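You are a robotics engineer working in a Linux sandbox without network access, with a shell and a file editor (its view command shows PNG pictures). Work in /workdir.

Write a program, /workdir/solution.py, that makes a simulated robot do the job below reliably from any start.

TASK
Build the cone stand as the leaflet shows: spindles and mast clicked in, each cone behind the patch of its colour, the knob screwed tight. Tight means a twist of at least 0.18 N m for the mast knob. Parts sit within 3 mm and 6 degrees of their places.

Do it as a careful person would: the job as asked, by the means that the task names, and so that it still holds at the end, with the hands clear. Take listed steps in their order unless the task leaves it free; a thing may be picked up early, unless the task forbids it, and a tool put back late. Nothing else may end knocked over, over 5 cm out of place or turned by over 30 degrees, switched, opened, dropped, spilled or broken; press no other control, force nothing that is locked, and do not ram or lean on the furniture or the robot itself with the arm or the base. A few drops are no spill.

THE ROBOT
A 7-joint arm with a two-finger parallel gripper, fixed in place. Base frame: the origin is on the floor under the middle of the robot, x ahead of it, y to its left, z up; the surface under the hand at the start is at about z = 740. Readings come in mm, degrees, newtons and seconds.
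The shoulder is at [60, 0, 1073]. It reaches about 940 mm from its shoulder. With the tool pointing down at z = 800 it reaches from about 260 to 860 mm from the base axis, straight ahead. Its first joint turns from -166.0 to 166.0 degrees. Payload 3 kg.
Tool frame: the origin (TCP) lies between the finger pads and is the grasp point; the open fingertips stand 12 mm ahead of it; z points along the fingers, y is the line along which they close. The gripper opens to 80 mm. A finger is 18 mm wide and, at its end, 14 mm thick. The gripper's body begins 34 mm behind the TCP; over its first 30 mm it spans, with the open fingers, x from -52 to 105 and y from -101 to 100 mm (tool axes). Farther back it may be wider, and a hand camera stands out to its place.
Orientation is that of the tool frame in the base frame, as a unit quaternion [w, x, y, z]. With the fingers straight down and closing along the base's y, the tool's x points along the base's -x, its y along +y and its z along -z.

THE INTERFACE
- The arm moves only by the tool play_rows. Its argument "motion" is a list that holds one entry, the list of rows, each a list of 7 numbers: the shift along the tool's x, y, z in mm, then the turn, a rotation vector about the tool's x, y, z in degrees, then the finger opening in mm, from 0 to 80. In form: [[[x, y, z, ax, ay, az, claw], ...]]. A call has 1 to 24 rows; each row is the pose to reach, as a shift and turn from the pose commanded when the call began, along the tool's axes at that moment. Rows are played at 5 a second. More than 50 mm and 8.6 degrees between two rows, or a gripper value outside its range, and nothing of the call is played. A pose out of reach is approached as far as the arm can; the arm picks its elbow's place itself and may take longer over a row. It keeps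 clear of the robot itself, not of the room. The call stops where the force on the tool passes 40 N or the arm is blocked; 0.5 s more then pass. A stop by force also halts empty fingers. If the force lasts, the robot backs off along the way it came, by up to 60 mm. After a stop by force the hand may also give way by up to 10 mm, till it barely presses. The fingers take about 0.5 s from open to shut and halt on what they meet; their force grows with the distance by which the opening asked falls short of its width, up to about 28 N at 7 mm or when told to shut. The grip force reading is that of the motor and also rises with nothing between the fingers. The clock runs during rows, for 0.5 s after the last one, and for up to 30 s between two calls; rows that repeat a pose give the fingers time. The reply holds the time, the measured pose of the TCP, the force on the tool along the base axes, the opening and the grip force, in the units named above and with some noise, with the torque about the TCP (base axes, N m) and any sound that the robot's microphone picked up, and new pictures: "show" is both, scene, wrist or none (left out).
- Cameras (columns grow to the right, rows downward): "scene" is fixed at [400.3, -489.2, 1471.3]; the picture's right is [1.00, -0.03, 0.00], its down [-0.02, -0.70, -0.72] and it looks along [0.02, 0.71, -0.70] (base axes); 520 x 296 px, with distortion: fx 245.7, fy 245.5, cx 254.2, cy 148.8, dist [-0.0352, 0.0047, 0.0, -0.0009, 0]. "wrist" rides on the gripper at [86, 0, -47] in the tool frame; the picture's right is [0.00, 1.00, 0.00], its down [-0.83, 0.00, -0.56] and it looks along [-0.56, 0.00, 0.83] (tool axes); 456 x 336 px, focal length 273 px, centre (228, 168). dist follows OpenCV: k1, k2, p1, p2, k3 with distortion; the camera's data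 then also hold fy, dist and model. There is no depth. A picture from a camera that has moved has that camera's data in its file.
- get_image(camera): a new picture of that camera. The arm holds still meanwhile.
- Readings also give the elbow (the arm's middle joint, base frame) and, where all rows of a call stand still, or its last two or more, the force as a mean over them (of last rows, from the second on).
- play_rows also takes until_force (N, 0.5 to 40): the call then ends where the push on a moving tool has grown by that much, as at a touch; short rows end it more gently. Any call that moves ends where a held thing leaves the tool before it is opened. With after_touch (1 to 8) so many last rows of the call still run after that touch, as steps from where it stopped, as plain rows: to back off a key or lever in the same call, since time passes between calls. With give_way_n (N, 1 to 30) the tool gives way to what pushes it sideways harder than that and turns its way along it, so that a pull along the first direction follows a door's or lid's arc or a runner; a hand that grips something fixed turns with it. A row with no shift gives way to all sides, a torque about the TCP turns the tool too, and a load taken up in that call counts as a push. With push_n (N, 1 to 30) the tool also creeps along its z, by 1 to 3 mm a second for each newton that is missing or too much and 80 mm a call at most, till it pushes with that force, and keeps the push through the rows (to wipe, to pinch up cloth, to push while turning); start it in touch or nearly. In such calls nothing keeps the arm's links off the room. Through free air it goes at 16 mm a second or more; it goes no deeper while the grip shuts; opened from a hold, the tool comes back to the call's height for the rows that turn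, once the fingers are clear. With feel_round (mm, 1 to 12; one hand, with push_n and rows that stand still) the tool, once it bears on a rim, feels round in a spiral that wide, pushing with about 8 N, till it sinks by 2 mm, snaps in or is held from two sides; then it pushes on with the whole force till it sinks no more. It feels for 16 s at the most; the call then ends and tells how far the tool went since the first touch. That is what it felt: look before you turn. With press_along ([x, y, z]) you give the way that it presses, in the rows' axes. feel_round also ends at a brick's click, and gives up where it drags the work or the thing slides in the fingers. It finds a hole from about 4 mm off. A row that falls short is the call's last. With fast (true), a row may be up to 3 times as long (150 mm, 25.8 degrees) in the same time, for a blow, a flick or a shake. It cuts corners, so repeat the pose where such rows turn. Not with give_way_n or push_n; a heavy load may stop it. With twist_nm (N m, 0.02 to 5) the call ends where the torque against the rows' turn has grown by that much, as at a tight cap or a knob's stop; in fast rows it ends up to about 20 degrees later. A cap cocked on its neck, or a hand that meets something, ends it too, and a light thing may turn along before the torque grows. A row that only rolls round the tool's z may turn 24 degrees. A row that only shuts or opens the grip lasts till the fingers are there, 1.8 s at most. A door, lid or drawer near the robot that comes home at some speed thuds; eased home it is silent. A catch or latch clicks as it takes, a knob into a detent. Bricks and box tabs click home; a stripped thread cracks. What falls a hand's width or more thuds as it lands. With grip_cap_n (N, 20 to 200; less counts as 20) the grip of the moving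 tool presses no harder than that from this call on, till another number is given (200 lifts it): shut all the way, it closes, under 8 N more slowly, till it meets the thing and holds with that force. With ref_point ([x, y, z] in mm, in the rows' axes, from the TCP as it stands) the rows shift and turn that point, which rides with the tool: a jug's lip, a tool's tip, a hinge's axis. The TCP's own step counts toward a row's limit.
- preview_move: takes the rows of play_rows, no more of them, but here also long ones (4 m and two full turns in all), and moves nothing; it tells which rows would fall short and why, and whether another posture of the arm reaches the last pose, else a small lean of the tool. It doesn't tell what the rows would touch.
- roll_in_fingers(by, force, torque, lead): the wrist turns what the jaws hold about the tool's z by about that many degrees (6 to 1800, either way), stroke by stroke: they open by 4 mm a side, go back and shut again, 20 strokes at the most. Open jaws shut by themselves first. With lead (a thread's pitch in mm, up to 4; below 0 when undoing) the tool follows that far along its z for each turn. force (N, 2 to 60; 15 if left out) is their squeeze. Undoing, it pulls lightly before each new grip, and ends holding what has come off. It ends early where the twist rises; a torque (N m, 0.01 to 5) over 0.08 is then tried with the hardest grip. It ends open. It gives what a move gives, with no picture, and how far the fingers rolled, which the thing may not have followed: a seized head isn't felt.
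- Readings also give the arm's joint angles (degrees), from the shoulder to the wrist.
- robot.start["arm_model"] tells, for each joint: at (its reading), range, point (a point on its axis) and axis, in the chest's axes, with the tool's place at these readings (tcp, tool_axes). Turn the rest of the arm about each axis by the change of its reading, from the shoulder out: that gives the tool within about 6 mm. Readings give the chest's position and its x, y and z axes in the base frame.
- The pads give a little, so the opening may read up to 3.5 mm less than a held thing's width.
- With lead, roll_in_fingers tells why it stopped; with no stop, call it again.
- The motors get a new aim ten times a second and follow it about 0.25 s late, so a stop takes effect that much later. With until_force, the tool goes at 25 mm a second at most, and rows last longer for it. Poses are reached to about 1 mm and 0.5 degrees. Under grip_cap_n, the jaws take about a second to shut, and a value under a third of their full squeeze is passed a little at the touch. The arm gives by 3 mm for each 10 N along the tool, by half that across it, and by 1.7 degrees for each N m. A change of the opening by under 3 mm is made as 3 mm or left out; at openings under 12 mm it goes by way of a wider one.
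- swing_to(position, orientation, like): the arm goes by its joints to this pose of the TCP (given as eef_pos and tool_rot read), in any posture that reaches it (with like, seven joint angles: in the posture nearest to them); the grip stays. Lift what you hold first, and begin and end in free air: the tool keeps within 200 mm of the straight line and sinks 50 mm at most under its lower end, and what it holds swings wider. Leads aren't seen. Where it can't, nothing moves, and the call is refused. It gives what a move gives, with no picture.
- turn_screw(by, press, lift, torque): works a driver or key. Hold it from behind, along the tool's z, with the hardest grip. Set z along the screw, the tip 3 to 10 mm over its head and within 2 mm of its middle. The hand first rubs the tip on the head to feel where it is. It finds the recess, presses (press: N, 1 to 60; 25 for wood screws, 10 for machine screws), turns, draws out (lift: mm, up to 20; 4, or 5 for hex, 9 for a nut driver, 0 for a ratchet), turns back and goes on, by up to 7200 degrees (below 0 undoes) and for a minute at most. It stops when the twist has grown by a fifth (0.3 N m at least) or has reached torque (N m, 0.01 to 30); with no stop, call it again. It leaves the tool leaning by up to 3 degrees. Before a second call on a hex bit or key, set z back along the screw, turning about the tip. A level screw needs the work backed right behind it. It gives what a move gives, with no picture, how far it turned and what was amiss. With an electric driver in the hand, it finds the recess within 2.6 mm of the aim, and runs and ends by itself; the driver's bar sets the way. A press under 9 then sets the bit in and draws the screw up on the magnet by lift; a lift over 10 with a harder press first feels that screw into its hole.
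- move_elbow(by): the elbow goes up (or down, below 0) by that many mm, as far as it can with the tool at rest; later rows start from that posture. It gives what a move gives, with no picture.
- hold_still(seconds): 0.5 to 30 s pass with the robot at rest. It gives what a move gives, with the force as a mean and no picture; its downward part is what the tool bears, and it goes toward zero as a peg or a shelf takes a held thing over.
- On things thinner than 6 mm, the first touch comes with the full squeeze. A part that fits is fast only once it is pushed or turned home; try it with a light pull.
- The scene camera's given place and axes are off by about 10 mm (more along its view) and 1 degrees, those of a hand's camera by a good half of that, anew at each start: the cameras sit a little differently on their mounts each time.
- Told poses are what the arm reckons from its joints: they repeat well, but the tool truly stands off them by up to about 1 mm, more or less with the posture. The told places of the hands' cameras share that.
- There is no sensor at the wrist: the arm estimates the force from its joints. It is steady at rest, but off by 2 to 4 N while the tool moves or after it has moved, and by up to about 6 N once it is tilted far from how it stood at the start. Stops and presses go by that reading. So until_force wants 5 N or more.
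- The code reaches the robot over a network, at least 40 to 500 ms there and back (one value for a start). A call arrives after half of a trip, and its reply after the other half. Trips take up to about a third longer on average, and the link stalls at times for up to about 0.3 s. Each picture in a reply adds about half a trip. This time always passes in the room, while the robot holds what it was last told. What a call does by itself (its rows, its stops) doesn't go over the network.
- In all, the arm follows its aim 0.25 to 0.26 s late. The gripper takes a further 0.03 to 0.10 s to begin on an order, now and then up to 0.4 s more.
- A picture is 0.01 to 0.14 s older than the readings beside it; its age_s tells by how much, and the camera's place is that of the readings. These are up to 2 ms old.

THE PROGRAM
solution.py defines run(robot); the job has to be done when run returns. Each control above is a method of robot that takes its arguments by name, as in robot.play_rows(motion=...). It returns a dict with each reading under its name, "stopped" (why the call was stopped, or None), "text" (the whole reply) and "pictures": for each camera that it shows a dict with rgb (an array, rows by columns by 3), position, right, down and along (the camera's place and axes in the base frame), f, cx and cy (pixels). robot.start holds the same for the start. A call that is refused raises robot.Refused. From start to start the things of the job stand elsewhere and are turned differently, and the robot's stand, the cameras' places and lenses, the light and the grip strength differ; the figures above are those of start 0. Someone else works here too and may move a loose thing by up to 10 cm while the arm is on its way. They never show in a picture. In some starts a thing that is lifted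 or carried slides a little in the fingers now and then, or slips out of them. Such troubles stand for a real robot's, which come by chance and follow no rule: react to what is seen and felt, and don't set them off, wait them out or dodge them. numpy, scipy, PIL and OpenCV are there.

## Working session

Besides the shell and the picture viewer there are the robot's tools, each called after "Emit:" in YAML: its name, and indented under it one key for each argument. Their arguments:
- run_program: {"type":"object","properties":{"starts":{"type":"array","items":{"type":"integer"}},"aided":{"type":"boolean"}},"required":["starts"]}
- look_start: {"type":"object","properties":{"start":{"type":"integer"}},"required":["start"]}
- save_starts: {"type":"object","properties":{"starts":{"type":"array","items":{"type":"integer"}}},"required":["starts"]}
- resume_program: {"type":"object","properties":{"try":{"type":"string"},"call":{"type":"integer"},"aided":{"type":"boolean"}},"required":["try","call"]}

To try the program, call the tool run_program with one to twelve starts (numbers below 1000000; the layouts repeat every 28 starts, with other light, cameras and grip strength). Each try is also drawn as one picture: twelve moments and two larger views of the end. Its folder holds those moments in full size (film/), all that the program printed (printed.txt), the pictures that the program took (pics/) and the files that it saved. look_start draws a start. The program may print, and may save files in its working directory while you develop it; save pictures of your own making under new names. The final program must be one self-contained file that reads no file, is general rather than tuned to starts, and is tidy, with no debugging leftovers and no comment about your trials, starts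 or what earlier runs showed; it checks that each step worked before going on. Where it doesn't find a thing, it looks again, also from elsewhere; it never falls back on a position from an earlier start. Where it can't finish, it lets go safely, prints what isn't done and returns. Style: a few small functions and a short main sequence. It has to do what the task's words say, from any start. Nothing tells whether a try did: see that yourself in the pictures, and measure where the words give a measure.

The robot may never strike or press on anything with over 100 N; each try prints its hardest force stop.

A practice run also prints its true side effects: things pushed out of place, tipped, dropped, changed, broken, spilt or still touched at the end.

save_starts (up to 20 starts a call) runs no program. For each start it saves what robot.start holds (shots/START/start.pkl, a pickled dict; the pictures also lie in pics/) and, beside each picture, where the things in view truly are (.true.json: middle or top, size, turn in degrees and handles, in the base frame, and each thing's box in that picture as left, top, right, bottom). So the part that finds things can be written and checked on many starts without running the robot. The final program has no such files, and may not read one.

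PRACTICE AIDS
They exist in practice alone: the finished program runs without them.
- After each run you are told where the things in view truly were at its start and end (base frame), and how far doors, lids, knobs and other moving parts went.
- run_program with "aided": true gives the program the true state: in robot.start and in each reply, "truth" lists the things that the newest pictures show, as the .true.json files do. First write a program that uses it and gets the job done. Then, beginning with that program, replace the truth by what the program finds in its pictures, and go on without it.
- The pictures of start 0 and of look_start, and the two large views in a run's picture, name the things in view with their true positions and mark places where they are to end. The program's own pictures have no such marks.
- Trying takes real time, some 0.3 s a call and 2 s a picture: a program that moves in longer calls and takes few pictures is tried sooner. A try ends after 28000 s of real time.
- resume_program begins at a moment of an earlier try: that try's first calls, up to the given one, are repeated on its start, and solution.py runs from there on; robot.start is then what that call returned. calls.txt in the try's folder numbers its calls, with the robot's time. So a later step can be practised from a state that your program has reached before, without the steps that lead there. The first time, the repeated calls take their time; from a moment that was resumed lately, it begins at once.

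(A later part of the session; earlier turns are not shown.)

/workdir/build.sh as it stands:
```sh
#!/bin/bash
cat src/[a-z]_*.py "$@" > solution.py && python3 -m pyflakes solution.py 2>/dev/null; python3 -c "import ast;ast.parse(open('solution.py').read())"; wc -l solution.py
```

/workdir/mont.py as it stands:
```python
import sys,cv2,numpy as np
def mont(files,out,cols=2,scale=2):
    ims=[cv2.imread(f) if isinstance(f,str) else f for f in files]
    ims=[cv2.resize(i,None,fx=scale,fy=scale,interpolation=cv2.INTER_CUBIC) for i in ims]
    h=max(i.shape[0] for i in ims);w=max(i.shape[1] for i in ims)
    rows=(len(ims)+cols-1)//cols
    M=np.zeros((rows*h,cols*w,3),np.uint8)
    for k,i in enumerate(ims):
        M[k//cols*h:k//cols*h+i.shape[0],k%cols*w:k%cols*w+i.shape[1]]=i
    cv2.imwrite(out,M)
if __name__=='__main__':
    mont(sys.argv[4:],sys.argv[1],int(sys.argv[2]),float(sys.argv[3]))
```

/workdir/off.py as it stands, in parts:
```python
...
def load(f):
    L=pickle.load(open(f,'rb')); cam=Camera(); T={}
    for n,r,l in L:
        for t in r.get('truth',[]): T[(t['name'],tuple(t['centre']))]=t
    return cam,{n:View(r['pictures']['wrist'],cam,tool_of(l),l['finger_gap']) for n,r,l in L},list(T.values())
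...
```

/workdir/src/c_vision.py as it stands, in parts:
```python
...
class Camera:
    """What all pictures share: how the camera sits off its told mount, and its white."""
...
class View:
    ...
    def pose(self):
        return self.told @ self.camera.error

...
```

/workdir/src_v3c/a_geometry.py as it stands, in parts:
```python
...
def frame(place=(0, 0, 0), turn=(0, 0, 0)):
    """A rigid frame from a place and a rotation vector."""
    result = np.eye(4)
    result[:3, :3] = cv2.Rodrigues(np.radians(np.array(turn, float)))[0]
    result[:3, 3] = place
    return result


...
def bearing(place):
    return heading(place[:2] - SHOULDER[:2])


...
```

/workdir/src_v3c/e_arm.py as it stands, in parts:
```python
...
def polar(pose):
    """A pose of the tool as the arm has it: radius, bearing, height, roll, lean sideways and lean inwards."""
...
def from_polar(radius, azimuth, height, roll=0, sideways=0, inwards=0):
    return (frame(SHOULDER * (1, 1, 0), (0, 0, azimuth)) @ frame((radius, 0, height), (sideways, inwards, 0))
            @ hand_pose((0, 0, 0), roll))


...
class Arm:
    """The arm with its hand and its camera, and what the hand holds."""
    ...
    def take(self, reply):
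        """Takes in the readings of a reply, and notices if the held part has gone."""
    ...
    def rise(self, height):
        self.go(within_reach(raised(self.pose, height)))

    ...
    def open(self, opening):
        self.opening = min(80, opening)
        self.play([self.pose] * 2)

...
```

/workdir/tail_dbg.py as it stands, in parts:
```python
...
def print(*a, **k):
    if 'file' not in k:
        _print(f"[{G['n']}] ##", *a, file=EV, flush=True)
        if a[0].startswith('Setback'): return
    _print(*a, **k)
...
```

```bash
cd /workdir && cat runs/020_start8/ev.txt | tail -22 | cut -c1-260; echo; grep -n "elbow" runs/019_*/ev.txt runs/020_*/ev.txt | cut -c1-200 | head -40; python3 - <<'E'
import pickle
L=pickle.load(open('runs/020_start8/log.pkl','rb'))
for e in L[:40]: print(e['n'], e['tool'][:3,3].round(0), e['joints'])
E
```

```text
[6]   find_base base #0 q0.40 [ 3.7 -2.2  1.4] [ 0.   0.  -1.9] 
[6]   find_base base #0 q0.27 [ 0.4 -0.  -0.9] [ 0.   0.  -0.4] 
[6]   find_base base #0 q0.12 [-6.1  5.1 -1.1] [0.  0.  6.9] 
[6]   find_base base #0 q0.16 [ 1.2  1.6 -0.7] [ 0.   0.  -0.4] 
[9]   find_base base #1 q0.50 [ 4.  -2.1 -2.5] [ 0.   0.  -0.9] true[ 8.2 -4.  15.5] T0
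[9]   find_base base #1 q0.82 [ 2.2 -0.4 -0.2] [ 0.   0.  -0.1] true[ 5.9 -3.6  2.9] T0
[13]   elbow [41.1, 27.6, -32.3, 97.4, 24.6, 33.2, -195.4] [32.2, 25.5, -21.8, 98.0, 16.1, 31.7, -190.3]
[54]   find_base base #17 q0.67 [-0.8  1.3 -1. ] [ 0.   0.  -0.5] true[ 0.8 -0.9 14. ] T0
[54]   find_base base #17 q0.86 [-0.  -0.4  1. ] [ 0.   0.  -0.1] true[ 0.8 -0.5  0.2] T0
[64]   survey base #21 q0.85 [ 0.1 -0.2  0.3] [ 0.  0. -0.] true[ 0.7 -0.3 -0.1] T0
[64] SPINDLE t=112.0 at[ 77.2 714.2 788.3] T0>0 c0.0 lean0/0 r714/44>766/40 s628/679 d0 tw0 q3=-25.5
[67]   confirm spindle #22 q0.80 [ 0.3 -0.2  0. ] [ 0.  0. -0.] true[-111.5    1.    -0.4] T0
[72]   gap 7.7
[73]   FORCED DROP [268.2 719.2 860.4]
[74] ## Setback: the spindle is not where it was.
[86]   confirm base #26 q0.83 [-0.2  0.1 -0. ] [ 0.   0.  -0.1] true[ 0.9 -0.4 -0.1] T0
[86]   find spindle #26 ['[266.2 718.7 744.2] T90 true[ 0.8  0.3 -0.2] T90']  
[97]   close spindle #30 q0.63 [287.7 716.8 744.1] T90
[97]   find spindle #30 [] MISSING [([267.0, 719.0, 744.0], 90)]
[112]   elbow [72.0, 28.2, 34.5, 97.2, -26.2, 33.8, -164.1] [83.4, 25.4, 21.1, 97.8, -15.0, 31.9, -170.9]
[120] ## Stopped: it found no way there; nothing moved. Not done: spindle, spindle, spindle, spindle, dish, dish, dish, dish, holder, holder, holder, holder, cone, cone, cone, cone, mast, guide bar, knob
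[122] end 281.2 95

runs/019_start14/ev.txt:13:[62]   elbow [44.1, 45.6, -31.4, 78.9, 24.8, 62.2, 47.6] [40.2, 44.0, -25.7, 79.2, 20.1, 61.1, 49.9]
runs/019_start14/ev.txt:147:[503]   elbow [-14.1, 59.3, 44.2, 63.8, 6.5, 78.4, -105.4] [-6.2, 54.5, 29.3, 63.3, 19.6, 80.1, -111.1]
runs/019_start17/ev.txt:3:[10]   elbow [2.9, 27.3, -30.9, 97.5, 23.4, 32.8, -194.1] [-6.6, 25.2, -19.8, 98.0, 14.5, 31.4, -188.8]
runs/019_start17/ev.txt:37:[165]   elbow [18.9, 48.9, 30.6, 75.3, -25.7, 62.7, -167.4] [23.8, 47.0, 23.3, 75.6, -19.3, 61.3, -170.3]
runs/019_start17/ev.txt:59:[264]   elbow [-0.6, 32.6, 31.3, 79.4, -16.8, 72.8, -171.1] [11.7, 29.8, 14.5, 79.8, -7.3, 71.5, -176.1]
runs/019_start18/ev.txt:108:[360]   elbow [102.0, 83.9, -71.0, 127.6, -27.8, 14.9, -52.1] [84.6, 53.0, -54.6, 122.1, -77.1, 40.3, -24.1]
runs/019_start19/ev.txt:7:[14]   elbow [-1.9, 30.9, -42.3, 96.5, 33.3, 35.7, -199.8] [-24.0, 24.7, -16.1, 97.9, 11.4, 31.5, -186.8]
runs/019_start22/ev.txt:3:[14]   elbow [12.6, 32.6, -46.4, 96.3, 37.7, 36.6, -202.2] [-4.1, 26.3, -25.8, 97.6, 19.5, 32.2, -191.8]
runs/019_start22/ev.txt:49:[191]   elbow [85.5, 36.8, -40.8, 136.8, -46.5, -25.5, -122.4] [73.5, 31.2, -24.4, 140.9, -22.8, -21.7, -148.9]
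runs/019_start22/ev.txt:61:[232]   elbow [49.5, 62.8, -38.6, 67.4, 35.7, 47.4, 10.4] [31.8, 55.3, -10.2, 69.0, 2.2, 42.5, 25.2]
runs/019_start22/ev.txt:78:[289]   elbow [21.6, 51.0, 31.0, 93.1, 1.6, 34.7, -78.3] [39.7, 46.1, 9.9, 91.9, 27.9, 38.1, -93.4]
runs/019_start22/ev.txt:90:[328]   elbow [47.6, 61.0, -35.2, 67.9, 31.7, 46.5, 11.7] [39.6, 57.0, -22.0, 68.9, 16.2, 43.6, 18.4]
runs/019_start22/ev.txt:142:[518]   elbow [72.6, 60.9, -60.3, 84.9, 6.8, 44.1, 76.5] [37.0, 41.5, -8.9, 82.2, -48.5, 54.8, 104.1]
runs/019_start22/ev.txt:147:[540]   elbow [-17.0, 42.9, 31.4, 70.0, -21.8, 72.9, -90.0] [-11.3, 40.8, 22.2, 70.3, -15.2, 71.6, -93.0]
runs/019_start22/ev.txt:150:[544]   elbow [-18.6, 43.9, 34.3, 69.2, -23.7, 74.1, -169.3] [-13.0, 41.9, 25.2, 69.2, -17.0, 72.8, -172.3]
runs/019_start23/ev.txt:3:[15]   elbow [21.1, 33.6, -49.0, 96.1, 39.7, 37.7, -203.7] [8.3, 27.7, -32.7, 97.3, 24.8, 33.6, -195.3]
runs/019_start23/ev.txt:4:[55]   elbow [52.4, 34.1, -30.1, 81.4, 17.5, 69.3, 50.5] [46.9, 32.5, -22.5, 81.5, 12.8, 68.5, 53.0]
runs/019_start23/ev.txt:140:[513]   elbow [23.9, 44.8, -37.6, 69.6, 26.6, 74.2, 47.4] [6.9, 39.4, -10.8, 70.4, 7.3, 71.0, 56.2]
runs/019_start23/ev.txt:152:[552]   elbow [6.2, 31.1, 32.2, 78.1, -16.5, 75.4, -171.4] [17.4, 28.4, 16.8, 78.5, -8.5, 74.2, -175.6]
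runs/019_start24/ev.txt:7:[12]   elbow [3.5, 27.0, -30.3, 97.5, 22.9, 33.2, -194.2] [-5.0, 25.3, -20.3, 97.8, 14.8, 32.0, -189.2]
runs/019_start24/ev.txt:52:[166]   elbow [30.0, 30.1, 34.3, 129.3, -35.8, 29.7, -133.2] [39.6, 27.3, 25.3, 130.2, -27.2, 26.9, -138.8]
runs/019_start24/ev.txt:151:[514]   elbow [31.4, 42.9, -31.3, 69.7, 21.5, 73.1, 49.8] [26.7, 41.2, -23.8, 70.1, 16.0, 72.0, 52.3]
runs/019_start25/ev.txt:131:[387]   elbow [20.6, 30.3, 37.0, 91.9, -19.6, 64.4, -168.3] [29.4, 27.7, 26.0, 92.1, -13.1, 63.2, -172.1]
runs/019_start25/ev.txt:134:[402]   elbow [29.6, 43.5, 30.7, 72.0, -21.9, 70.1, -169.5] [37.1, 41.1, 19.2, 72.4, -13.3, 68.6, -173.5]
runs/019_start25/ev.txt:191:[599]   elbow [45.0, 60.9, -35.8, 65.1, 32.5, 59.3, 20.7] [35.3, 56.3, -19.0, 66.2, 15.2, 55.8, 27.7]
runs/019_start26/ev.txt:3:[10]   elbow [13.0, 29.6, -38.4, 96.7, 29.4, 34.8, -197.9] [7.8, 27.7, -32.0, 97.2, 23.8, 33.5, -194.7]
runs/019_start26/ev.txt:8:[63]   elbow [58.5, 37.0, -34.8, 94.9, 24.1, 55.9, 45.7] [53.8, 35.2, -28.9, 95.1, 19.5, 54.9, 48.3]
runs/019_start26/ev.txt:136:[488]   elbow [91.7, 46.9, -63.0, 114.3, 10.6, 21.5, 58.0] [41.1, 24.3, -8.4, 109.8, -57.0, 35.4, 101.3]
runs/019_start26/ev.txt:145:[512]   elbow [-13.6, 42.9, 33.9, 70.9, -23.8, 72.8, -168.7] [-10.2, 41.5, 28.4, 71.0, -19.7, 72.0, -170.5]
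runs/019_start4/ev.txt:7:[63]   elbow [56.0, 36.9, -33.3, 94.2, 23.6, 56.0, 46.0] [52.4, 35.6, -28.8, 94.4, 20.1, 55.3, 48.1]
runs/019_start4/ev.txt:135:[481]   elbow [88.1, 46.7, -61.2, 109.4, 3.0, 30.5, 71.8] [53.0, 27.8, -21.4, 106.6, -44.8, 39.9, 101.5]
runs/019_start4/ev.txt:142:[507]   elbow [-12.7, 42.8, 31.2, 70.0, -21.5, 72.9, -170.1] [-6.2, 40.6, 21.1, 70.2, -14.2, 71.6, -173.4]
runs/019_start7/ev.txt:58:[203]   elbow [18.5, 21.8, 47.9, 107.1, -18.7, 58.9, -167.8] [27.5, 18.8, 37.4, 107.4, -13.2, 57.8, -171.2]
runs/019_start7/ev.txt:59:[212]   elbow [29.6, 24.0, 36.5, 115.2, -19.6, 46.9, -87.0] [42.7, 21.1, 22.6, 115.5, -11.3, 45.5, -92.5]
runs/019_start7/ev.txt:62:[215]   elbow [29.5, 24.0, 36.6, 115.2, -19.5, 46.7, -166.8] [42.2, 21.1, 23.1, 115.6, -11.4, 45.4, -172.1]
runs/019_start7/ev.txt:157:[565]   elbow [71.9, 64.6, -59.9, 76.2, 1.6, 58.6, 90.3] [48.9, 48.3, -21.4, 74.2, -38.2, 65.7, 108.7]
runs/019_start7/ev.txt:164:[591]   elbow [-11.4, 43.2, 32.0, 69.6, -22.2, 73.4, -169.6] [-5.4, 41.0, 22.4, 69.9, -15.1, 72.1, -172.8]
runs/020_start0/ev.txt:3:[9]   elbow [-0.3, 27.2, -30.2, 97.4, 22.4, 33.0, -193.8] [-9.8, 25.2, -19.2, 97.9, 13.6, 31.7, -188.5]
runs/020_start0/ev.txt:101:[349]   elbow [9.6, 37.3, 31.4, 112.4, -30.3, 38.8, -23.1] [33.5, 32.2, 7.0, 113.7, -6.4, 34.5, -38.5]
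runs/020_start0/ev.txt:161:[586]   elbow [33.1, 28.4, 35.0, 97.3, -27.1, 33.6, -163.4] [45.0, 25.5, 21.3, 97.7, -15.5, 32.2, -170.5]
6 [-196.  614. 1090.] [101.9, 8.2, 11.1, 115.0, -2.6, 29.8, -178.2]
9 [  87.  664. 1090.] [89.6, 7.9, -2.0, 115.0, 0.6, 30.1, -180.4]
12 [ 786.  164. 1050.] [41.1, 27.6, -32.3, 97.4, 24.6, 33.2, -195.4]
16 [ 687.  402. 1051.] [44.5, 24.5, -13.3, 97.9, 10.2, 31.6, -186.5]
19 [ 512.  592. 1050.] [57.7, 24.0, -5.6, 98.3, 4.2, 30.5, -182.7]
22 [ 281.  712. 1050.] [70.2, 24.0, 2.9, 98.0, -1.9, 31.3, -179.0]
25 [  25.  744. 1050.] [84.7, 24.1, 8.9, 98.3, -6.5, 30.8, -175.8]
28 [-228.  687. 1050.] [99.5, 24.5, 14.8, 98.3, -11.2, 31.1, -172.8]
32 [-123.  438. 1065.] [100.1, -5.0, 12.4, 123.1, 0.9, 74.0, -1.0]
34 [  37.  474. 1065.] [88.1, -5.0, 4.5, 123.2, 0.2, 73.8, 0.0]
37 [ 200.  454. 1065.] [76.3, -4.9, -3.4, 123.1, -0.2, 73.8, 0.3]
39 [ 348.  378. 1064.] [64.7, -5.0, -11.7, 123.2, -0.9, 73.8, 0.6]
41 [ 460.  257. 1064.] [61.5, -5.5, -28.1, 123.2, -2.3, 73.8, 2.0]
44 [ 524.  106. 1065.] [49.7, -6.0, -35.9, 123.1, -3.3, 73.9, 3.0]
48 [ 363.  587. 1025.] [77.2, 22.5, -16.8, 95.7, 7.3, 62.7, 55.6]
50 [ 363.  588. 1025.] [66.3, 22.0, -4.1, 95.5, 1.7, 62.7, -20.6]
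52 [ 363.  588. 1025.] [57.9, 22.0, 5.6, 95.6, -2.7, 62.5, -98.3]
54 [ 364.  587. 1025.] [49.2, 22.5, 15.6, 95.6, -6.6, 62.7, -176.1]
57 [368. 584. 924.] [50.7, 29.2, 13.0, 100.6, -8.1, 51.2, -175.2]
59 [368. 585. 925.] [61.8, 28.6, 0.4, 100.6, -0.2, 51.0, -99.9]
61 [368. 585. 925.] [73.2, 29.0, -12.5, 100.9, 8.0, 50.7, -25.2]
64 [368. 585. 925.] [84.5, 31.3, -25.5, 100.0, 16.3, 52.7, 49.9]
67 [ 77. 714. 861.] [87.8, 43.1, 1.0, 86.1, -0.7, 50.8, -44.0]
79 [ 266.  712. 1010.] [87.4, 40.6, -20.1, 70.2, 13.5, 71.5, 53.6]
82 [ 265.  711. 1010.] [78.9, 38.9, -7.4, 70.8, 5.3, 70.4, -22.6]
84 [ 266.  711. 1010.] [70.4, 39.3, 5.1, 70.1, -3.4, 71.0, -98.0]
86 [ 266.  711. 1010.] [62.0, 40.0, 17.5, 70.6, -11.7, 71.0, -174.6]
90 [264. 711. 908.] [87.3, 46.0, -18.6, 76.0, 15.3, 60.5, 52.0]
92 [264. 711. 908.] [77.4, 44.7, -4.8, 75.9, 3.9, 59.8, -21.9]
94 [264. 711. 908.] [67.6, 44.7, 8.9, 76.6, -7.5, 59.3, -96.2]
97 [264. 711. 907.] [58.1, 47.0, 22.4, 75.8, -18.5, 61.0, -170.8]
100 [ 750.  282. 1050.] [15.4, 24.2, 7.7, 98.0, -5.7, 31.1, -176.8]
103 [ 612.  500. 1049.] [29.5, 24.6, 14.3, 98.0, -10.5, 31.4, -173.6]
106 [ 407.  660. 1050.] [43.8, 25.4, 20.7, 97.7, -15.1, 31.9, -170.7]
108 [ 162.  739. 1050.] [57.9, 26.7, 27.4, 97.4, -20.8, 32.6, -166.9]
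111 [ -97.  728. 1051.] [72.0, 28.2, 34.5, 97.2, -26.2, 33.8, -164.1]
114 [-336.  631. 1050.] [97.1, 26.8, 28.4, 97.4, -21.6, 33.0, -166.7]
118 [-193.  402. 1064.] [15.2, 15.1, 111.0, 123.0, -13.1, 75.1, 11.0]
```

```bash
cd /workdir && grep -n "CONE t" runs/020_start13/ev.txt | cut -c1-200; tail -42 runs/020_start13/ev.txt | cut -c1-220; python3 - <<'E'
import pickle
L=pickle.load(open('runs/020_start13/log.pkl','rb'))
for e in L[-8:]: print(e['n'], e['tool'][:3,3].round(0), e['tool'][:3,2].round(2), e['joints'])
E
tail -50 runs/020_start13/calls.txt | cut -c1-200 | head -30
```

```text
145:[772] CONE t=2383.2 at[781.6 -82.1 798.8] T0>0 c0.0 lean0/0 r726/47>718/52 s639/630 d0 tw0 q3=16.8
152:[797] CONE t=2430.4 at[837.4 -15.  798.5] T0>0 c1.2 lean0/0 r778/61>678/77 s691/590 d0 tw0 q3=13.7
159:[828] CONE t=2484.1 at[718.1 -18.7 798.8] T0>0 c0.0 lean0/0 r658/50>632/40 s572/544 d0 tw0 q3=19.5
180:[970] CONE t=2902.2 at[653.2 102.  762.8] T95>0 c13.8 lean45/50 r585/144>659/31 s443/483 d0 tw20 q3=-34.7
[852]   confirm base #212 q0.81 [0.3 0.  0.1] [0. 0. 0.] true[-0.3  0.9 -0.4] T0
[852]   find cone #212 ['[653.1 102.4 762.8] T95 true[-0.1  0.6 -1.8] T95']  
[852]   find spindle #212 ['[647.2 192.6 770.4] T0 true[56.8 19.4 23.6] T0']  
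[853]   elbow [-20.9, 23.5, 31.2, 99.5, -13.8, 60.7, -171.5] [0.1, 20.6, 7.2, 99.8, -3.0, 59.6, -178.1]
[864]   close cone #216 q0.64 [653.2 102.  762.8] T95
[876]   close spindle #220 q0.36 [647.5 193.4 771.6] T1
[876]   find spindle #220 [] MISSING [([704.0, 212.0, 794.0], 0), ([409.0, 493.0, 752.0], 90)]
[895]   elbow [50.0, 29.0, 36.5, 96.8, -28.1, 34.6, -162.8] [58.7, 26.3, 26.0, 97.5, -19.2, 32.6, -168.1]
[912]   find spindle #232 ['[268.6 212.9 744.5] T90 ']  
[921]   close spindle #236 q0.51 [254.9 223.  742.6] T90
[921]   find spindle #236 ['[ 96.  249.1 748.4] T89 ']  
[934]   close spindle #240 q0.20 [ 82.1 252.9 752.5] T90
[934]   find spindle #240 [] MISSING [([704.0, 212.0, 794.0], 0), ([409.0, 493.0, 752.0], 90)]
[939]   elbow [2.9, 30.8, -42.0, 96.5, 33.1, 35.8, -199.8] [-21.8, 24.5, -12.8, 97.7, 9.0, 31.8, -185.5]
[970]   find spindle #252 [] MISSING [([704.0, 212.0, 794.0], 0), ([409.0, 493.0, 752.0], 90)]
[970] CONE t=2902.2 at[653.2 102.  762.8] T95>0 c13.8 lean45/50 r585/144>659/31 s443/483 d0 tw20 q3=-34.7
[975]   confirm cone #253 q0.66 [-0.7 -0.8 -0. ] [-0.   0.  -0.2] true[ 0.5  1.9 -1.8] T95
[983]   hand #254 q0.41/0.52 n24 [ 0. -0.  0. -0. -0.  0.] gap 38.6 true[ 5.1 -4.2  0.9] T95
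[983]   gap 38.6
[990]   hand #255 q0.24/0.42 n24 [ 0. -0.  0. -0. -0.  0.] gap 38.6 true[-0.2  2.2 -6.5] T4
[991]     stopped in row 19: touch; the commanded pose now lies on the  [720.0, 5.0, 836.2] F [-0.6, 1.8, -0.6] gap 38.6
[994]   elbow [-51.0, 53.3, 42.9, 101.6, -123.2, -11.2, 64.5] [-51.0, 53.3, 42.9, 101.5, -123.2, -11.2, 64.5]
[1002] ## Setback: the arm does not get there.
[1010] ## Setback: the arm does not get there.
[1018] ## Setback: the arm does not get there.
[1026] ## Setback: the arm does not get there.
[1034] ## Setback: the arm does not get there.
[1042] ## Setback: the arm does not get there.
[1050] ## Setback: the arm does not get there.
[1050] ## GAVE UP [('cone', -48)]
[1058] MAST t=3048.5 at[871.6  72.  841. ] T0>0 c3.2 lean20/20 r815/39>654/29 s676/509 d0 tw0 q3=5.1
[1065] ## Setback: the arm does not get there.
[1073] ## Setback: the arm does not get there.
[1081] ## Setback: the arm does not get there.
[1089] ## Setback: the arm does not get there.
[1097] ## Setback: the arm does not get there.
[1105] ## Setback: the arm does not get there.
[1113] ## Setback: the arm does not get there.
[1121] ## Setback: the arm does not get there.
[1121] ## GAVE UP [('mast', 0)]
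[1129] ## Stopped: too many setbacks. Not done: spindle, cone, mast, guide bar, knob
[1137] end 3125.2 1449
959 [ 385.  346. 1065.] [-0.14 -0.16 -0.98] [37.8, -4.9, 8.9, 123.1, 0.5, 73.9, -0.3]
962 [ 484.  214. 1064.] [-0.18 -0.09 -0.98] [27.4, -5.1, -0.6, 123.5, 0.2, 73.5, 0.3]
965 [ 531.   56. 1065.] [-0.21 -0.02 -0.98] [16.9, -5.0, -9.9, 123.2, -0.7, 74.0, 0.5]
967 [ 523. -109. 1065.] [-0.21  0.05 -0.98] [6.4, -5.1, -19.2, 123.0, -1.7, 74.0, 1.2]
970 [ 457. -260. 1064.] [-0.18  0.12 -0.98] [2.5, -5.9, -34.7, 123.1, -3.2, 74.0, 2.7]
975 [602. 136. 793.] [ 0.65 -0.29 -0.71] [26.1, 29.6, -9.6, 126.3, -112.9, 26.6, -29.5]
983 [631. 122. 805.] [ 0.65 -0.29 -0.71] [24.0, 30.3, -10.6, 122.8, -111.2, 24.0, -33.7]
990 [720.   5. 874.] [ 0.66  0.4  -0.64] [-51.2, 54.7, 43.5, 100.6, -126.4, -10.6, 66.7]
1087 3078.1 s play_rows
1088 3079.0 s play_rows
1089 3080.3 s play_rows
1090 3081.3 s play_rows
1091 3082.2 s play_rows
1092 3083.1 s play_rows
1093 3084.1 s play_rows
1094 3085.0 s play_rows
1095 3085.9 s play_rows
1096 3086.8 s play_rows
1097 3088.0 s play_rows
1098 3088.9 s play_rows
1099 3089.8 s play_rows
1100 3090.7 s play_rows
1101 3091.7 s play_rows
1102 3092.6 s play_rows
1103 3093.5 s play_rows
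1104 3094.5 s play_rows
1105 3095.6 s play_rows
1106 3096.5 s play_rows
1107 3097.4 s play_rows
1108 3098.4 s play_rows
1109 3099.3 s play_rows
1110 3100.2 s play_rows
1111 3101.1 s play_rows
1112 3102.1 s play_rows
1113 3103.2 s play_rows
1114 3104.1 s play_rows
1115 3105.1 s play_rows
1116 3106.0 s play_rows
```

```bash
cd /workdir && cat > x_swing.py <<'E'

def run(robot):
    np.set_printoptions(precision=1, suppress=True, linewidth=200)
    M = robot.start['arm_model']; chest = np.array([0, 0, 1073.])
    def fk(q):
        T = np.eye(4)
        for a, a0, p, ax in zip(q, M['at'], M['point'], M['axis']):
            p = np.array(p) + chest
            T = T @ frame(p, np.array(ax) * (a - a0)) @ frame(-p)
        E = frame(np.array(M['tcp']) + chest); E[:3, :3] = Rotation.from_matrix(np.array(M['tool_axes']).T).as_matrix()
        return T @ E
    arm = Arm(robot, Camera())
    def swing(P, like, tag):
        q = np.roll(Rotation.from_matrix(P[:3, :3]).as_quat(), 1)
        try:
            arm.take(robot.swing_to(position=[float(v) for v in P[:3, 3]], orientation=[float(v) for v in q], like=[float(v) for v in like]))
            print(tag, 'ok', arm.reply['joint angles'], polar(arm.pose), arm.stopped); return True
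        except robot.Refused as r:
            print(tag, 'REFUSED', str(r)[:80]); return False
    def home(tag):
        for radius, z in ((600, 1150), (500, 1250), (700, 1200), (450, 1100)):
            b = bearing(arm.pose[:3, 3])
            if swing(from_polar(radius, b, z, 45), [b, 10, 0, 100, 0, 70, -45], f'  {tag} home {radius},{z}'): return
    bad = [[-51, 53, 43, 102, -123, -11, 64], [-51, 35, 43, 102, -123, -11, 64], [-95, 15, 111, 123, -13, 75, 11], [-150, 5, 160, 123, -13, 75, 11], [-150, -20, 160, 90, -13, 75, -100],
           [-20, 25, -10, 122, -160, 24, -33], [-20, 25, -10, 122, 150, 10, -150], [60, 15, -120, 120, 20, 70, -170]]
    for q in bad:
        q = np.array(q, float); q[0] -= 25 * (q[0] > -100)
        P = fk(q); print('target', q, polar(P))
        if not swing(P, q, ' in'):
            ok = False
            for via in ([q[0], 10, 0, 100, 0, 70, -45], [q[0], 0, q[2], 100, q[4] / 2, 40, q[6]]):
                swing(fk(via), via, ' via'); 
            if not swing(P, q, ' in'): continue
        try:
            arm.rise(max(0, 1100 - arm.pose[2, 3])); print('  rose', arm.reply['joint angles'], polar(arm.pose))
        except Trouble as t: print('  no rise', t, arm.reply['joint angles'], polar(arm.pose))
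        home('')
E
./build.sh x_swing.py
```

```text
1690 solution.py
```

Emit:
run_program:
  starts: [8]
  aided: true

```text
start 8: the program ran to its end; ended at 80 s after 23 calls; force stops 0; side effects: none; picture: runs/021_start8/film.png
truly, at the start (base frame, mm): cone stand base middle [369.0, 584.0, 760.0], turned 91.0 degrees; cone dish middle [-69.0, 437.0, 752.0], turned -4.0 degrees; cone holder middle [-103.0, 677.0, 765.0], turned 88.0 degrees; overlock cone middle [515.0, 644.0, 798.0], turned 3.0 degrees; cone dish middle [25.0, 432.0, 752.0], turned 151.0 degrees; cone holder middle [-9.0, 594.0, 765.0], turned -123.0 degrees; overlock cone middle [521.0, 544.0, 798.0], turned 3.0 degrees; cone dish middle [-97.0, 579.0, 752.0], turned 12.0 degrees; cone holder middle [1.0, 544.0, 765.0], turned -91.0 degrees; overlock cone middle [605.0, 648.0, 798.0], turned 3.0 degrees; cone dish middle [150.0, 511.0, 744.0], turned -100.0 degrees; cone holder middle [60.0, 582.0, 765.0], turned -152.0 degrees; overlock cone middle [610.0, 549.0, 798.0], turned 3.0 degrees; thread guide bar middle [683.0, 597.0, 754.0], turned 93.0 degrees; spindle middle [-90.0, 715.0, 788.0], turned -1.0 degrees; spindle middle [-34.0, 715.0, 788.0], turned -1.0 degrees
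truly, at the end (base frame, mm): cone stand base middle [369.0, 584.0, 760.0], turned 91.0 degrees; cone dish middle [-69.0, 437.0, 752.0], turned -4.0 degrees; cone holder middle [-103.0, 677.0, 765.0], turned 88.0 degrees; overlock cone middle [515.0, 644.0, 798.0], turned 3.0 degrees; cone dish middle [25.0, 432.0, 752.0], turned 151.0 degrees; cone holder middle [-9.0, 594.0, 765.0], turned -123.0 degrees; overlock cone middle [521.0, 544.0, 798.0], turned 3.0 degrees; cone dish middle [-97.0, 579.0, 752.0], turned 12.0 degrees; cone holder middle [1.0, 544.0, 765.0], turned -91.0 degrees; overlock cone middle [605.0, 648.0, 798.0], turned 3.0 degrees; cone dish middle [150.0, 511.0, 744.0], turned -100.0 degrees; cone holder middle [60.0, 582.0, 765.0], turned -152.0 degrees; overlock cone middle [610.0, 549.0, 798.0], turned 3.0 degrees; thread guide bar middle [683.0, 597.0, 754.0], turned 93.0 degrees; square mast middle [556.0, 719.0, 840.0], turned 3.0 degrees; mast knob middle [569.0, 473.0, 758.0], turned 3.0 degrees
, -0.9, 74.9, -44.5] [ 599.9  -26.8 1149.6   45.1    0.    -0. ] None
target [-120.   15.  111.  123.  -13.   75.   11.] [ 475.4  -13.  1064.4   -0.1    0.2   11.9]
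 in ok [-116.5, 18.0, 108.4, 123.0, -15.8, 75.6, 13.3] [ 475.3  -13.  1064.5   -0.     0.2   11.8] None
  rose [-117.8, 20.4, 111.7, 119.2, -16.8, 81.2, 14.6] [ 474.8  -13.  1099.9   -0.1    0.2   11.8]
   home 600,1150 ok [-15.9, 6.9, 3.2, 98.1, -0.5, 75.0, -44.8] [ 600.2  -13.  1150.2   45.1   -0.2    0. ] None
target [-150.    5.  160.  123.  -13.   75.   11.] [ 475.4    5.3 1066.3   -1.2  -12.    11.7]
 in ok [-139.3, 5.6, 149.6, 123.2, -14.3, 74.9, 11.9] [ 475.7    5.2 1065.9   -1.1  -12.2   11.4] None
  rose [-137.6, 7.5, 148.7, 119.8, -14.8, 79.9, 11.9] [ 475.     5.3 1100.1   -1.1  -12.1   11.4]
   home 600,1150 ok [0.9, 6.8, 4.8, 98.4, -0.7, 74.7, -44.4] [ 599.9    5.4 1149.9   44.8   -0.2   -0.2] None
target [-150.  -20.  160.   90.  -13.   75. -100.] [ 646.6    7.8 1095.3  106.9  -19.4    2.4]
 in ok [-143.3, -21.1, 151.9, 90.0, -10.0, 74.8, -101.8] [ 646.6    7.8 1095.6  106.9  -19.5    2.5] None
  rose [-143.2, -21.0, 151.7, 89.5, -9.9, 75.3, -102.0] [ 646.4    7.8 1099.8  106.9  -19.5    2.4]
   home 600,1150 ok [3.8, 6.7, 4.2, 98.4, -0.4, 74.7, -44.7] [ 599.8    7.8 1149.7   44.9    0.2   -0.2] None
target [ -45.   25.  -10.  122. -160.   24.  -33.] [613.7 -55.6 865.  194.1 -10.7 -56.2]
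 in ok [-44.1, 25.1, -10.9, 121.9, -160.9, 23.7, -31.9] [613.2 -55.7 864.3 194.5 -10.3 -56.1] None
  rose [-34.0, 0.3, -28.4, 123.8, -110.5, 3.3, -91.9] [ 613.1  -55.7 1101.   194.2  -10.4  -56.2]
   home 600,1150 ok [-49.6, 6.9, -6.4, 98.2, 0.7, 75.0, -45.5] [ 599.6  -55.6 1149.9   45.1   -0.1    0.1] None
target [ -45.   25.  -10.  122.  150.   10. -150.] [572.2 -58.3 845.5   7.4   5.1 -41.6]
 in ok [-39.9, 25.4, -14.8, 122.6, 148.7, 11.2, -146.8] [571.9 -58.3 845.2   7.2   4.9 -41.9] None
  rose [-70.2, -8.9, 15.1, 140.0, 32.8, 8.0, -34.3] [ 572.8  -58.3 1100.     7.3    5.1  -41.5]
   home 600,1150 ok [-58.6, 6.6, 0.2, 98.5, 0.0, 74.7, -44.8] [ 599.4  -58.3 1149.8   44.8    0.    -0.2] None
target [  35.   15. -120.  120.   20.   70. -170.] [ 513.8  -78.4 1112.   155.1    5.9    0.4]
 in ok [33.5, 15.6, -118.7, 119.9, 20.7, 70.2, -170.5] [ 514.1  -78.4 1112.4  155.1    5.8    0.4] None
  rose [33.5, 15.6, -118.7, 119.9, 20.7, 70.2, -170.5] [ 514.1  -78.4 1112.4  155.1    5.8    0.4]
   home 600,1150 ok [-76.0, 6.9, -2.5, 98.1, 0.4, 75.0, -45.4] [ 600.2  -78.4 1150.    45.1    0.1   -0.1] None
```

```bash
cd /workdir && head -12 runs/021_start8/printed.txt | cut -c1-200
```

```text
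target [ -76.   53.   43.  102. -123.  -11.   64.] [658.1 -24.4 881.8  30.9  25.4 -42.9]
 in ok [-76.6, 53.2, 43.3, 103.1, -119.1, -10.6, 59.5] [658.3 -24.3 881.8  30.8  25.3 -43. ] None
  rose [-106.8, 54.0, 86.7, 120.1, -60.1, 20.6, 1.1] [ 657.8  -24.4 1099.8   30.9   25.4  -42.8]
   home 600,1150 ok [-25.7, 7.0, 1.5, 98.0, -0.3, 75.1, -44.5] [ 600.3  -24.3 1150.4   44.7   -0.2    0. ] None
target [ -76.   35.   43.  102. -123.  -11.   64.] [ 683.   -26.9 1017.3   41.9   18.2  -51.3]
 in ok [-77.0, 35.2, 43.7, 103.1, -119.3, -10.6, 59.8] [ 682.6  -26.9 1017.8   41.8   18.3  -51.4] None
  rose [-52.4, 23.4, 15.0, 93.6, -124.5, -26.0, 81.0] [ 682.6  -26.9 1099.7   41.8   18.3  -51.4]
   home 600,1150 ok [-34.0, 6.9, 7.6, 98.2, -0.9, 74.9, -44.5] [ 599.9  -26.8 1149.6   45.1    0.    -0. ] None
target [-120.   15.  111.  123.  -13.   75.   11.] [ 475.4  -13.  1064.4   -0.1    0.2   11.9]
 in ok [-116.5, 18.0, 108.4, 123.0, -15.8, 75.6, 13.3] [ 475.3  -13.  1064.5   -0.     0.2   11.8] None
  rose [-117.8, 20.4, 111.7, 119.2, -16.8, 81.2, 14.6] [ 474.8  -13.  1099.9   -0.1    0.2   11.8]
   home 600,1150 ok [-15.9, 6.9, 3.2, 98.1, -0.5, 75.0, -44.8] [ 600.2  -13.  1150.2   45.1   -0.2    0. ] None
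```

```bash
cd /workdir && cat off.py t26.py; cat evq.sh; cat ed.py
```

```text
import pickle,glob,sys,time
exec(''.join(open(f).read() for f in sorted(glob.glob('src/[a-z]_*.py'))))
from mont import mont
np.set_printoptions(precision=2,suppress=True,linewidth=200)
def tool_of(l):
    T=frame(l['eef_pos']); T[:3,:3]=Rotation.from_quat(np.roll(l['tool_rot'],-1)).as_matrix(); return T
def load(f):
    L=pickle.load(open(f,'rb')); cam=Camera(); T={}
    for n,r,l in L:
        for t in r.get('truth',[]): T[(t['name'],tuple(t['centre']))]=t
    return cam,{n:View(r['pictures']['wrist'],cam,tool_of(l),l['finger_gap']) for n,r,l in L},list(T.values())
def draw(v,things,others=(),sc=2):
    im=cv2.resize(v.rgb[:,:,::-1],None,fx=sc,fy=sc,interpolation=cv2.INTER_CUBIC)
    for c in cv2.findContours(v.free(),cv2.RETR_LIST,cv2.CHAIN_APPROX_SIMPLE)[0]: cv2.polylines(im,[(c*sc).astype(np.int32)],True,(255,255,0))
    for t in things:
        P=outline(t,v,[o for o in others if o is not t])[0]
        for u in v.project(to_world(t.pose,P)): cv2.circle(im,tuple(int(round(a)) for a in (u+.5)*sc-.5),1,(0,255,0),-1)
    return im
def crop(v,t,others=(),size=400,both=True):
    u=v.project(t.points()); c=(u.min(0)+u.max(0))/2; h=max((u.max(0)-u.min(0)).max()/2*1.25,12); sc=size/2/h
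    M=np.array([[sc,0,size/2-c[0]*sc],[0,sc,size/2-c[1]*sc]]); im=cv2.warpAffine(v.rgb[:,:,::-1],M,(size,size),flags=cv2.INTER_CUBIC)
    P,Tn=outline(t,v,[o for o in others if o is not t])
    if len(P):
        P=to_world(t.pose,P); e,n,ok=nearest_edges(v,P,Tn@t.pose[:3,:3].T,2)
        for u,k,o in zip(v.project(P),e,ok): cv2.circle(im,tuple(int(round(a)) for a in M@[*u,1]),1,(0,255,0) if o and length(u-k)<1 else (0,0,255),-1)
    return im
NM={'dish':'cone dish','holder':'cone holder','cone':'overlock cone','spindle':'spindle','mast':'square mast','guide bar':'thread guide bar','knob':'mast knob'}
KINDS={k.name:k for k in (SPINDLE,DISH,HOLDER,CONE,MAST,BAR,KNOB)}
def scene_of(s,cam=None):
    d=pickle.load(open(f'scenes/{s}.pkl','rb')); sc=Scene()
    if cam: sc.camera=cam
    sc.camera.error,sc.camera.white=d['error'],d['white']; sc.base=Thing(BASE,d['base']); sc.table=d['base'][2,3]
    sc.boards=[Thing(Kind('board','board',(Solid(*a),)),p) for a,p in d['boards']]; sc.fixed=[Thing(LEAFLET,p) for p in d['fixed']]
    sc.cones={x:replace(CONE,colour=c) for x,c in d['cones'].items()}
    sc.loose=[Thing(KINDS[n] if n!='cone' else [k for k in sc.cones.values() if k.colour==c][0],p,i) for n,c,p,i in d['loose']]
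    return sc
def thing_of(d):
    n,c,sol,p,i=d; c='steel' if c=='thin' else c; k=KINDS.get(n) or {'base':BASE,'leaflet':LEAFLET}.get(n) or Kind(n,c,())
    return Thing(replace(k,colour=c,solids=tuple(Solid(*s) for s in sol)),p,i)
def frames(run):
    out=[]
    for d in pickle.load(open(f'runs/{run}/log.pkl','rb')):
        cam=Camera(); cam.error,cam.white=d['error'],d['white']; v=View(d['pic'],cam,d['tool'],d['gap'])
        v.things=[thing_of(t) for t in d['things']]; v.held=thing_of(d['held']) if d['held'] else None; v.truth=d['truth']; v.boards=[thing_of(t) for t in d['boards']]; v.n=d['n']; out.append(v)
    return out
def truth_near(v,t,r=60):
    T=[x for x in v.truth or [] if x['name']==dict(NM,base='cone stand base').get(t.kind.name)]
    x=min(T,key=lambda x:length(x['centre']-t.middle),default=None)
    return x if x and length(x['centre']-t.middle)<r else None
def raw(run): return pickle.load(open(f'runs/{run}/log.pkl','rb'))
def scene_at(v):
    sc=Scene(); sc.camera=v.camera; sc.base=v.things[0]; sc.table=sc.base.pose[2,3]; sc.boards=v.boards; sc.fixed=v.things[1:]; return sc
def same_cam(V):
    for v in V: v.camera=V[-1].camera
    return V
def triang(V,U):
    A=np.zeros((3,3));b=np.zeros(3)
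    for v,u in zip(V,U):
        d=v.pose[:3,:3]@np.r_[(np.array(u)-v.centre)/v.f,1]; d/=length(d); M=np.eye(3)-np.outer(d,d); A+=M; b+=M@v.pose[:3,3]
    return np.linalg.solve(A,b)
def scene_at(v):
    sc=Scene(); sc.camera=v.camera; sc.base=Thing(BASE,v.things[0].pose); sc.table=sc.base.pose[2,3]; sc.boards=v.boards; sc.fixed=v.things[1:]; return sc
def proper(t):
    k=KINDS.get(t.kind.name)
    if k is CONE: t.kind=replace(CONE,colour=t.kind.colour)
    elif k and len(t.kind.solids)==len(k.solids) and abs(t.kind.solids[0].high-k.solids[0].high)<1: t.kind=k
    elif k: t.kind=replace(k,solids=k.stand)
    if t.kind.name=='leaflet': t.kind=LEAFLET
    return t
def case(run,k,name,near):
    v=frames(run if '_' in run else '018_start'+run)[k]; sc=scene_at(v); T=[proper(t) for t in v.things[1:]]
    part=min((t for t in T if t.kind.name==name),key=lambda t:length(t.middle[:2]-near)); sc.fixed=[t for t in T if t is not part]; sc.loose=[part]
    return sc,part
CASES={'h6':('6',90,'holder',(536,523),-118),'h13':('13',82,'holder',(629,415),-118),'s10':('10',48,'spindle',(612,437),-118),'s15':('15',70,'spindle',(667,111),118),
 'm13':('13',128,'mast',(833,190),0),'k6':('6',160,'knob',(782,212),0),'s4':('4',48,'spindle',(746,632),-118)}
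from t25 import *
ims=[]
for n in sys.argv[1:] or CASES:
    sc,p,seat=get(n); o=[]
    im=np.full((300,300,3),255,np.uint8); c=p.middle.copy()
    def pts(P,col):
        for q in P: cv2.circle(im,(int(150-(q[1]-c[1])*.6),int(150-(q[0]-c[0])*.6)),0,col,-1)
    for t in sc.things(p)+sc.boards: P=t.points(); pts(P[P[:,2]<770],(200,200,200)); pts(P[P[:,2]>=770],(90,90,90))
    for it in range(3):
        t0=time.time(); pts(p.points(),[(0,0,255),(0,160,0),(255,0,0)][it])
        g=plan(sc,p,seat)
        if g.cost==np.inf: g=plan_detour(sc,p,seat)
        if g.cost==np.inf: g=plan_rescue(sc,p,seat)
        if g.cost<np.inf:
            P=squared(g.start,g.hold,g.twist)@g.hold; pts(to_world(P,skin(fingers(opening_for(p,P,g.twist))+PALM[:1])[::3]),(255,160,0)); o.append(f'plan {g.cost:.0f} tw{g.twist} lean{180-tilt_of(P):.0f} op{opening_for(p,P,g.twist):.0f} T{tilt_of(g.end):.0f} ({time.time()-t0:.0f}s)'); break
        t0=time.time(); e=plan_push(sc,p)
        if not e: o.append('NO PUSH'); break
        d=(e[1]-e[0])[:3,3]; o.append(f'push {d[:2].round()} lean{180-tilt_of(e[0]):.0f} roll{polar(e[0])[3]:.0f} ({time.time()-t0:.0f}s)'); pts(to_world(e[0],skin(fingers(0)[::2])),(255,0,255))
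        p.pose=frame(d*(1-4/length(d)))@p.pose; P=p.points(); p.pose=raised(p.pose,-(P[:,2]-sc.ground(P)).min())
    print(n,o,flush=True); cv2.putText(im,n,(4,16),0,.6,(0,0,0),2); ims.append(im)
mont(ims,'v/a.png',4,1)
#!/bin/bash
# evq.sh run_start [width]: compact story of the drops
python3 - "$@" <<'P'
import sys,re
w=int(sys.argv[2]) if len(sys.argv)>2 else 130; last=None; seen={}; out=[]; on=False
for l in open(f'runs/{sys.argv[1]}/ev.txt'):
    l=re.sub(r' +',' ',l.strip()); l=re.sub(r'MISSING.*','MISSING',l); l=l.replace('Setback: ','').replace('stopped in row','row')
    l=re.sub(r' s\d+/\d+| q3=\S+| t=\S+','',l)
    if re.search(r'##|left the|FORCED|find |close |T[0-9]{2,}>|>[0-9]{2,} c|in False|peck|feel_round|push (20|30)|passed its|blocked',l) and not re.search(r'DISH.* T1?[0-9]>0|is built',l):
        key=re.sub(r'[-\d.#]+','',l)
        if 'MISSING' in l or 'can be brought' in l or 'does not get' in l:
            seen[key]=seen.get(key,0)+1
            if seen[key]>2: continue
        print(l[:w])
P
def sub(f,a,b,n=1):
    s=open('src/'+f).read(); assert s.count(a)>=1,(f,a); open('src/'+f,'w').write(s.replace(a,b) if n==0 else s.replace(a,b,n))
def block(f,start,end,new):
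    s=open('src/'+f).read(); i=s.index(start); j=s.index(end,i+len(start)) if end else len(s); open('src/'+f,'w').write(s[:i]+new+s[j:])
```

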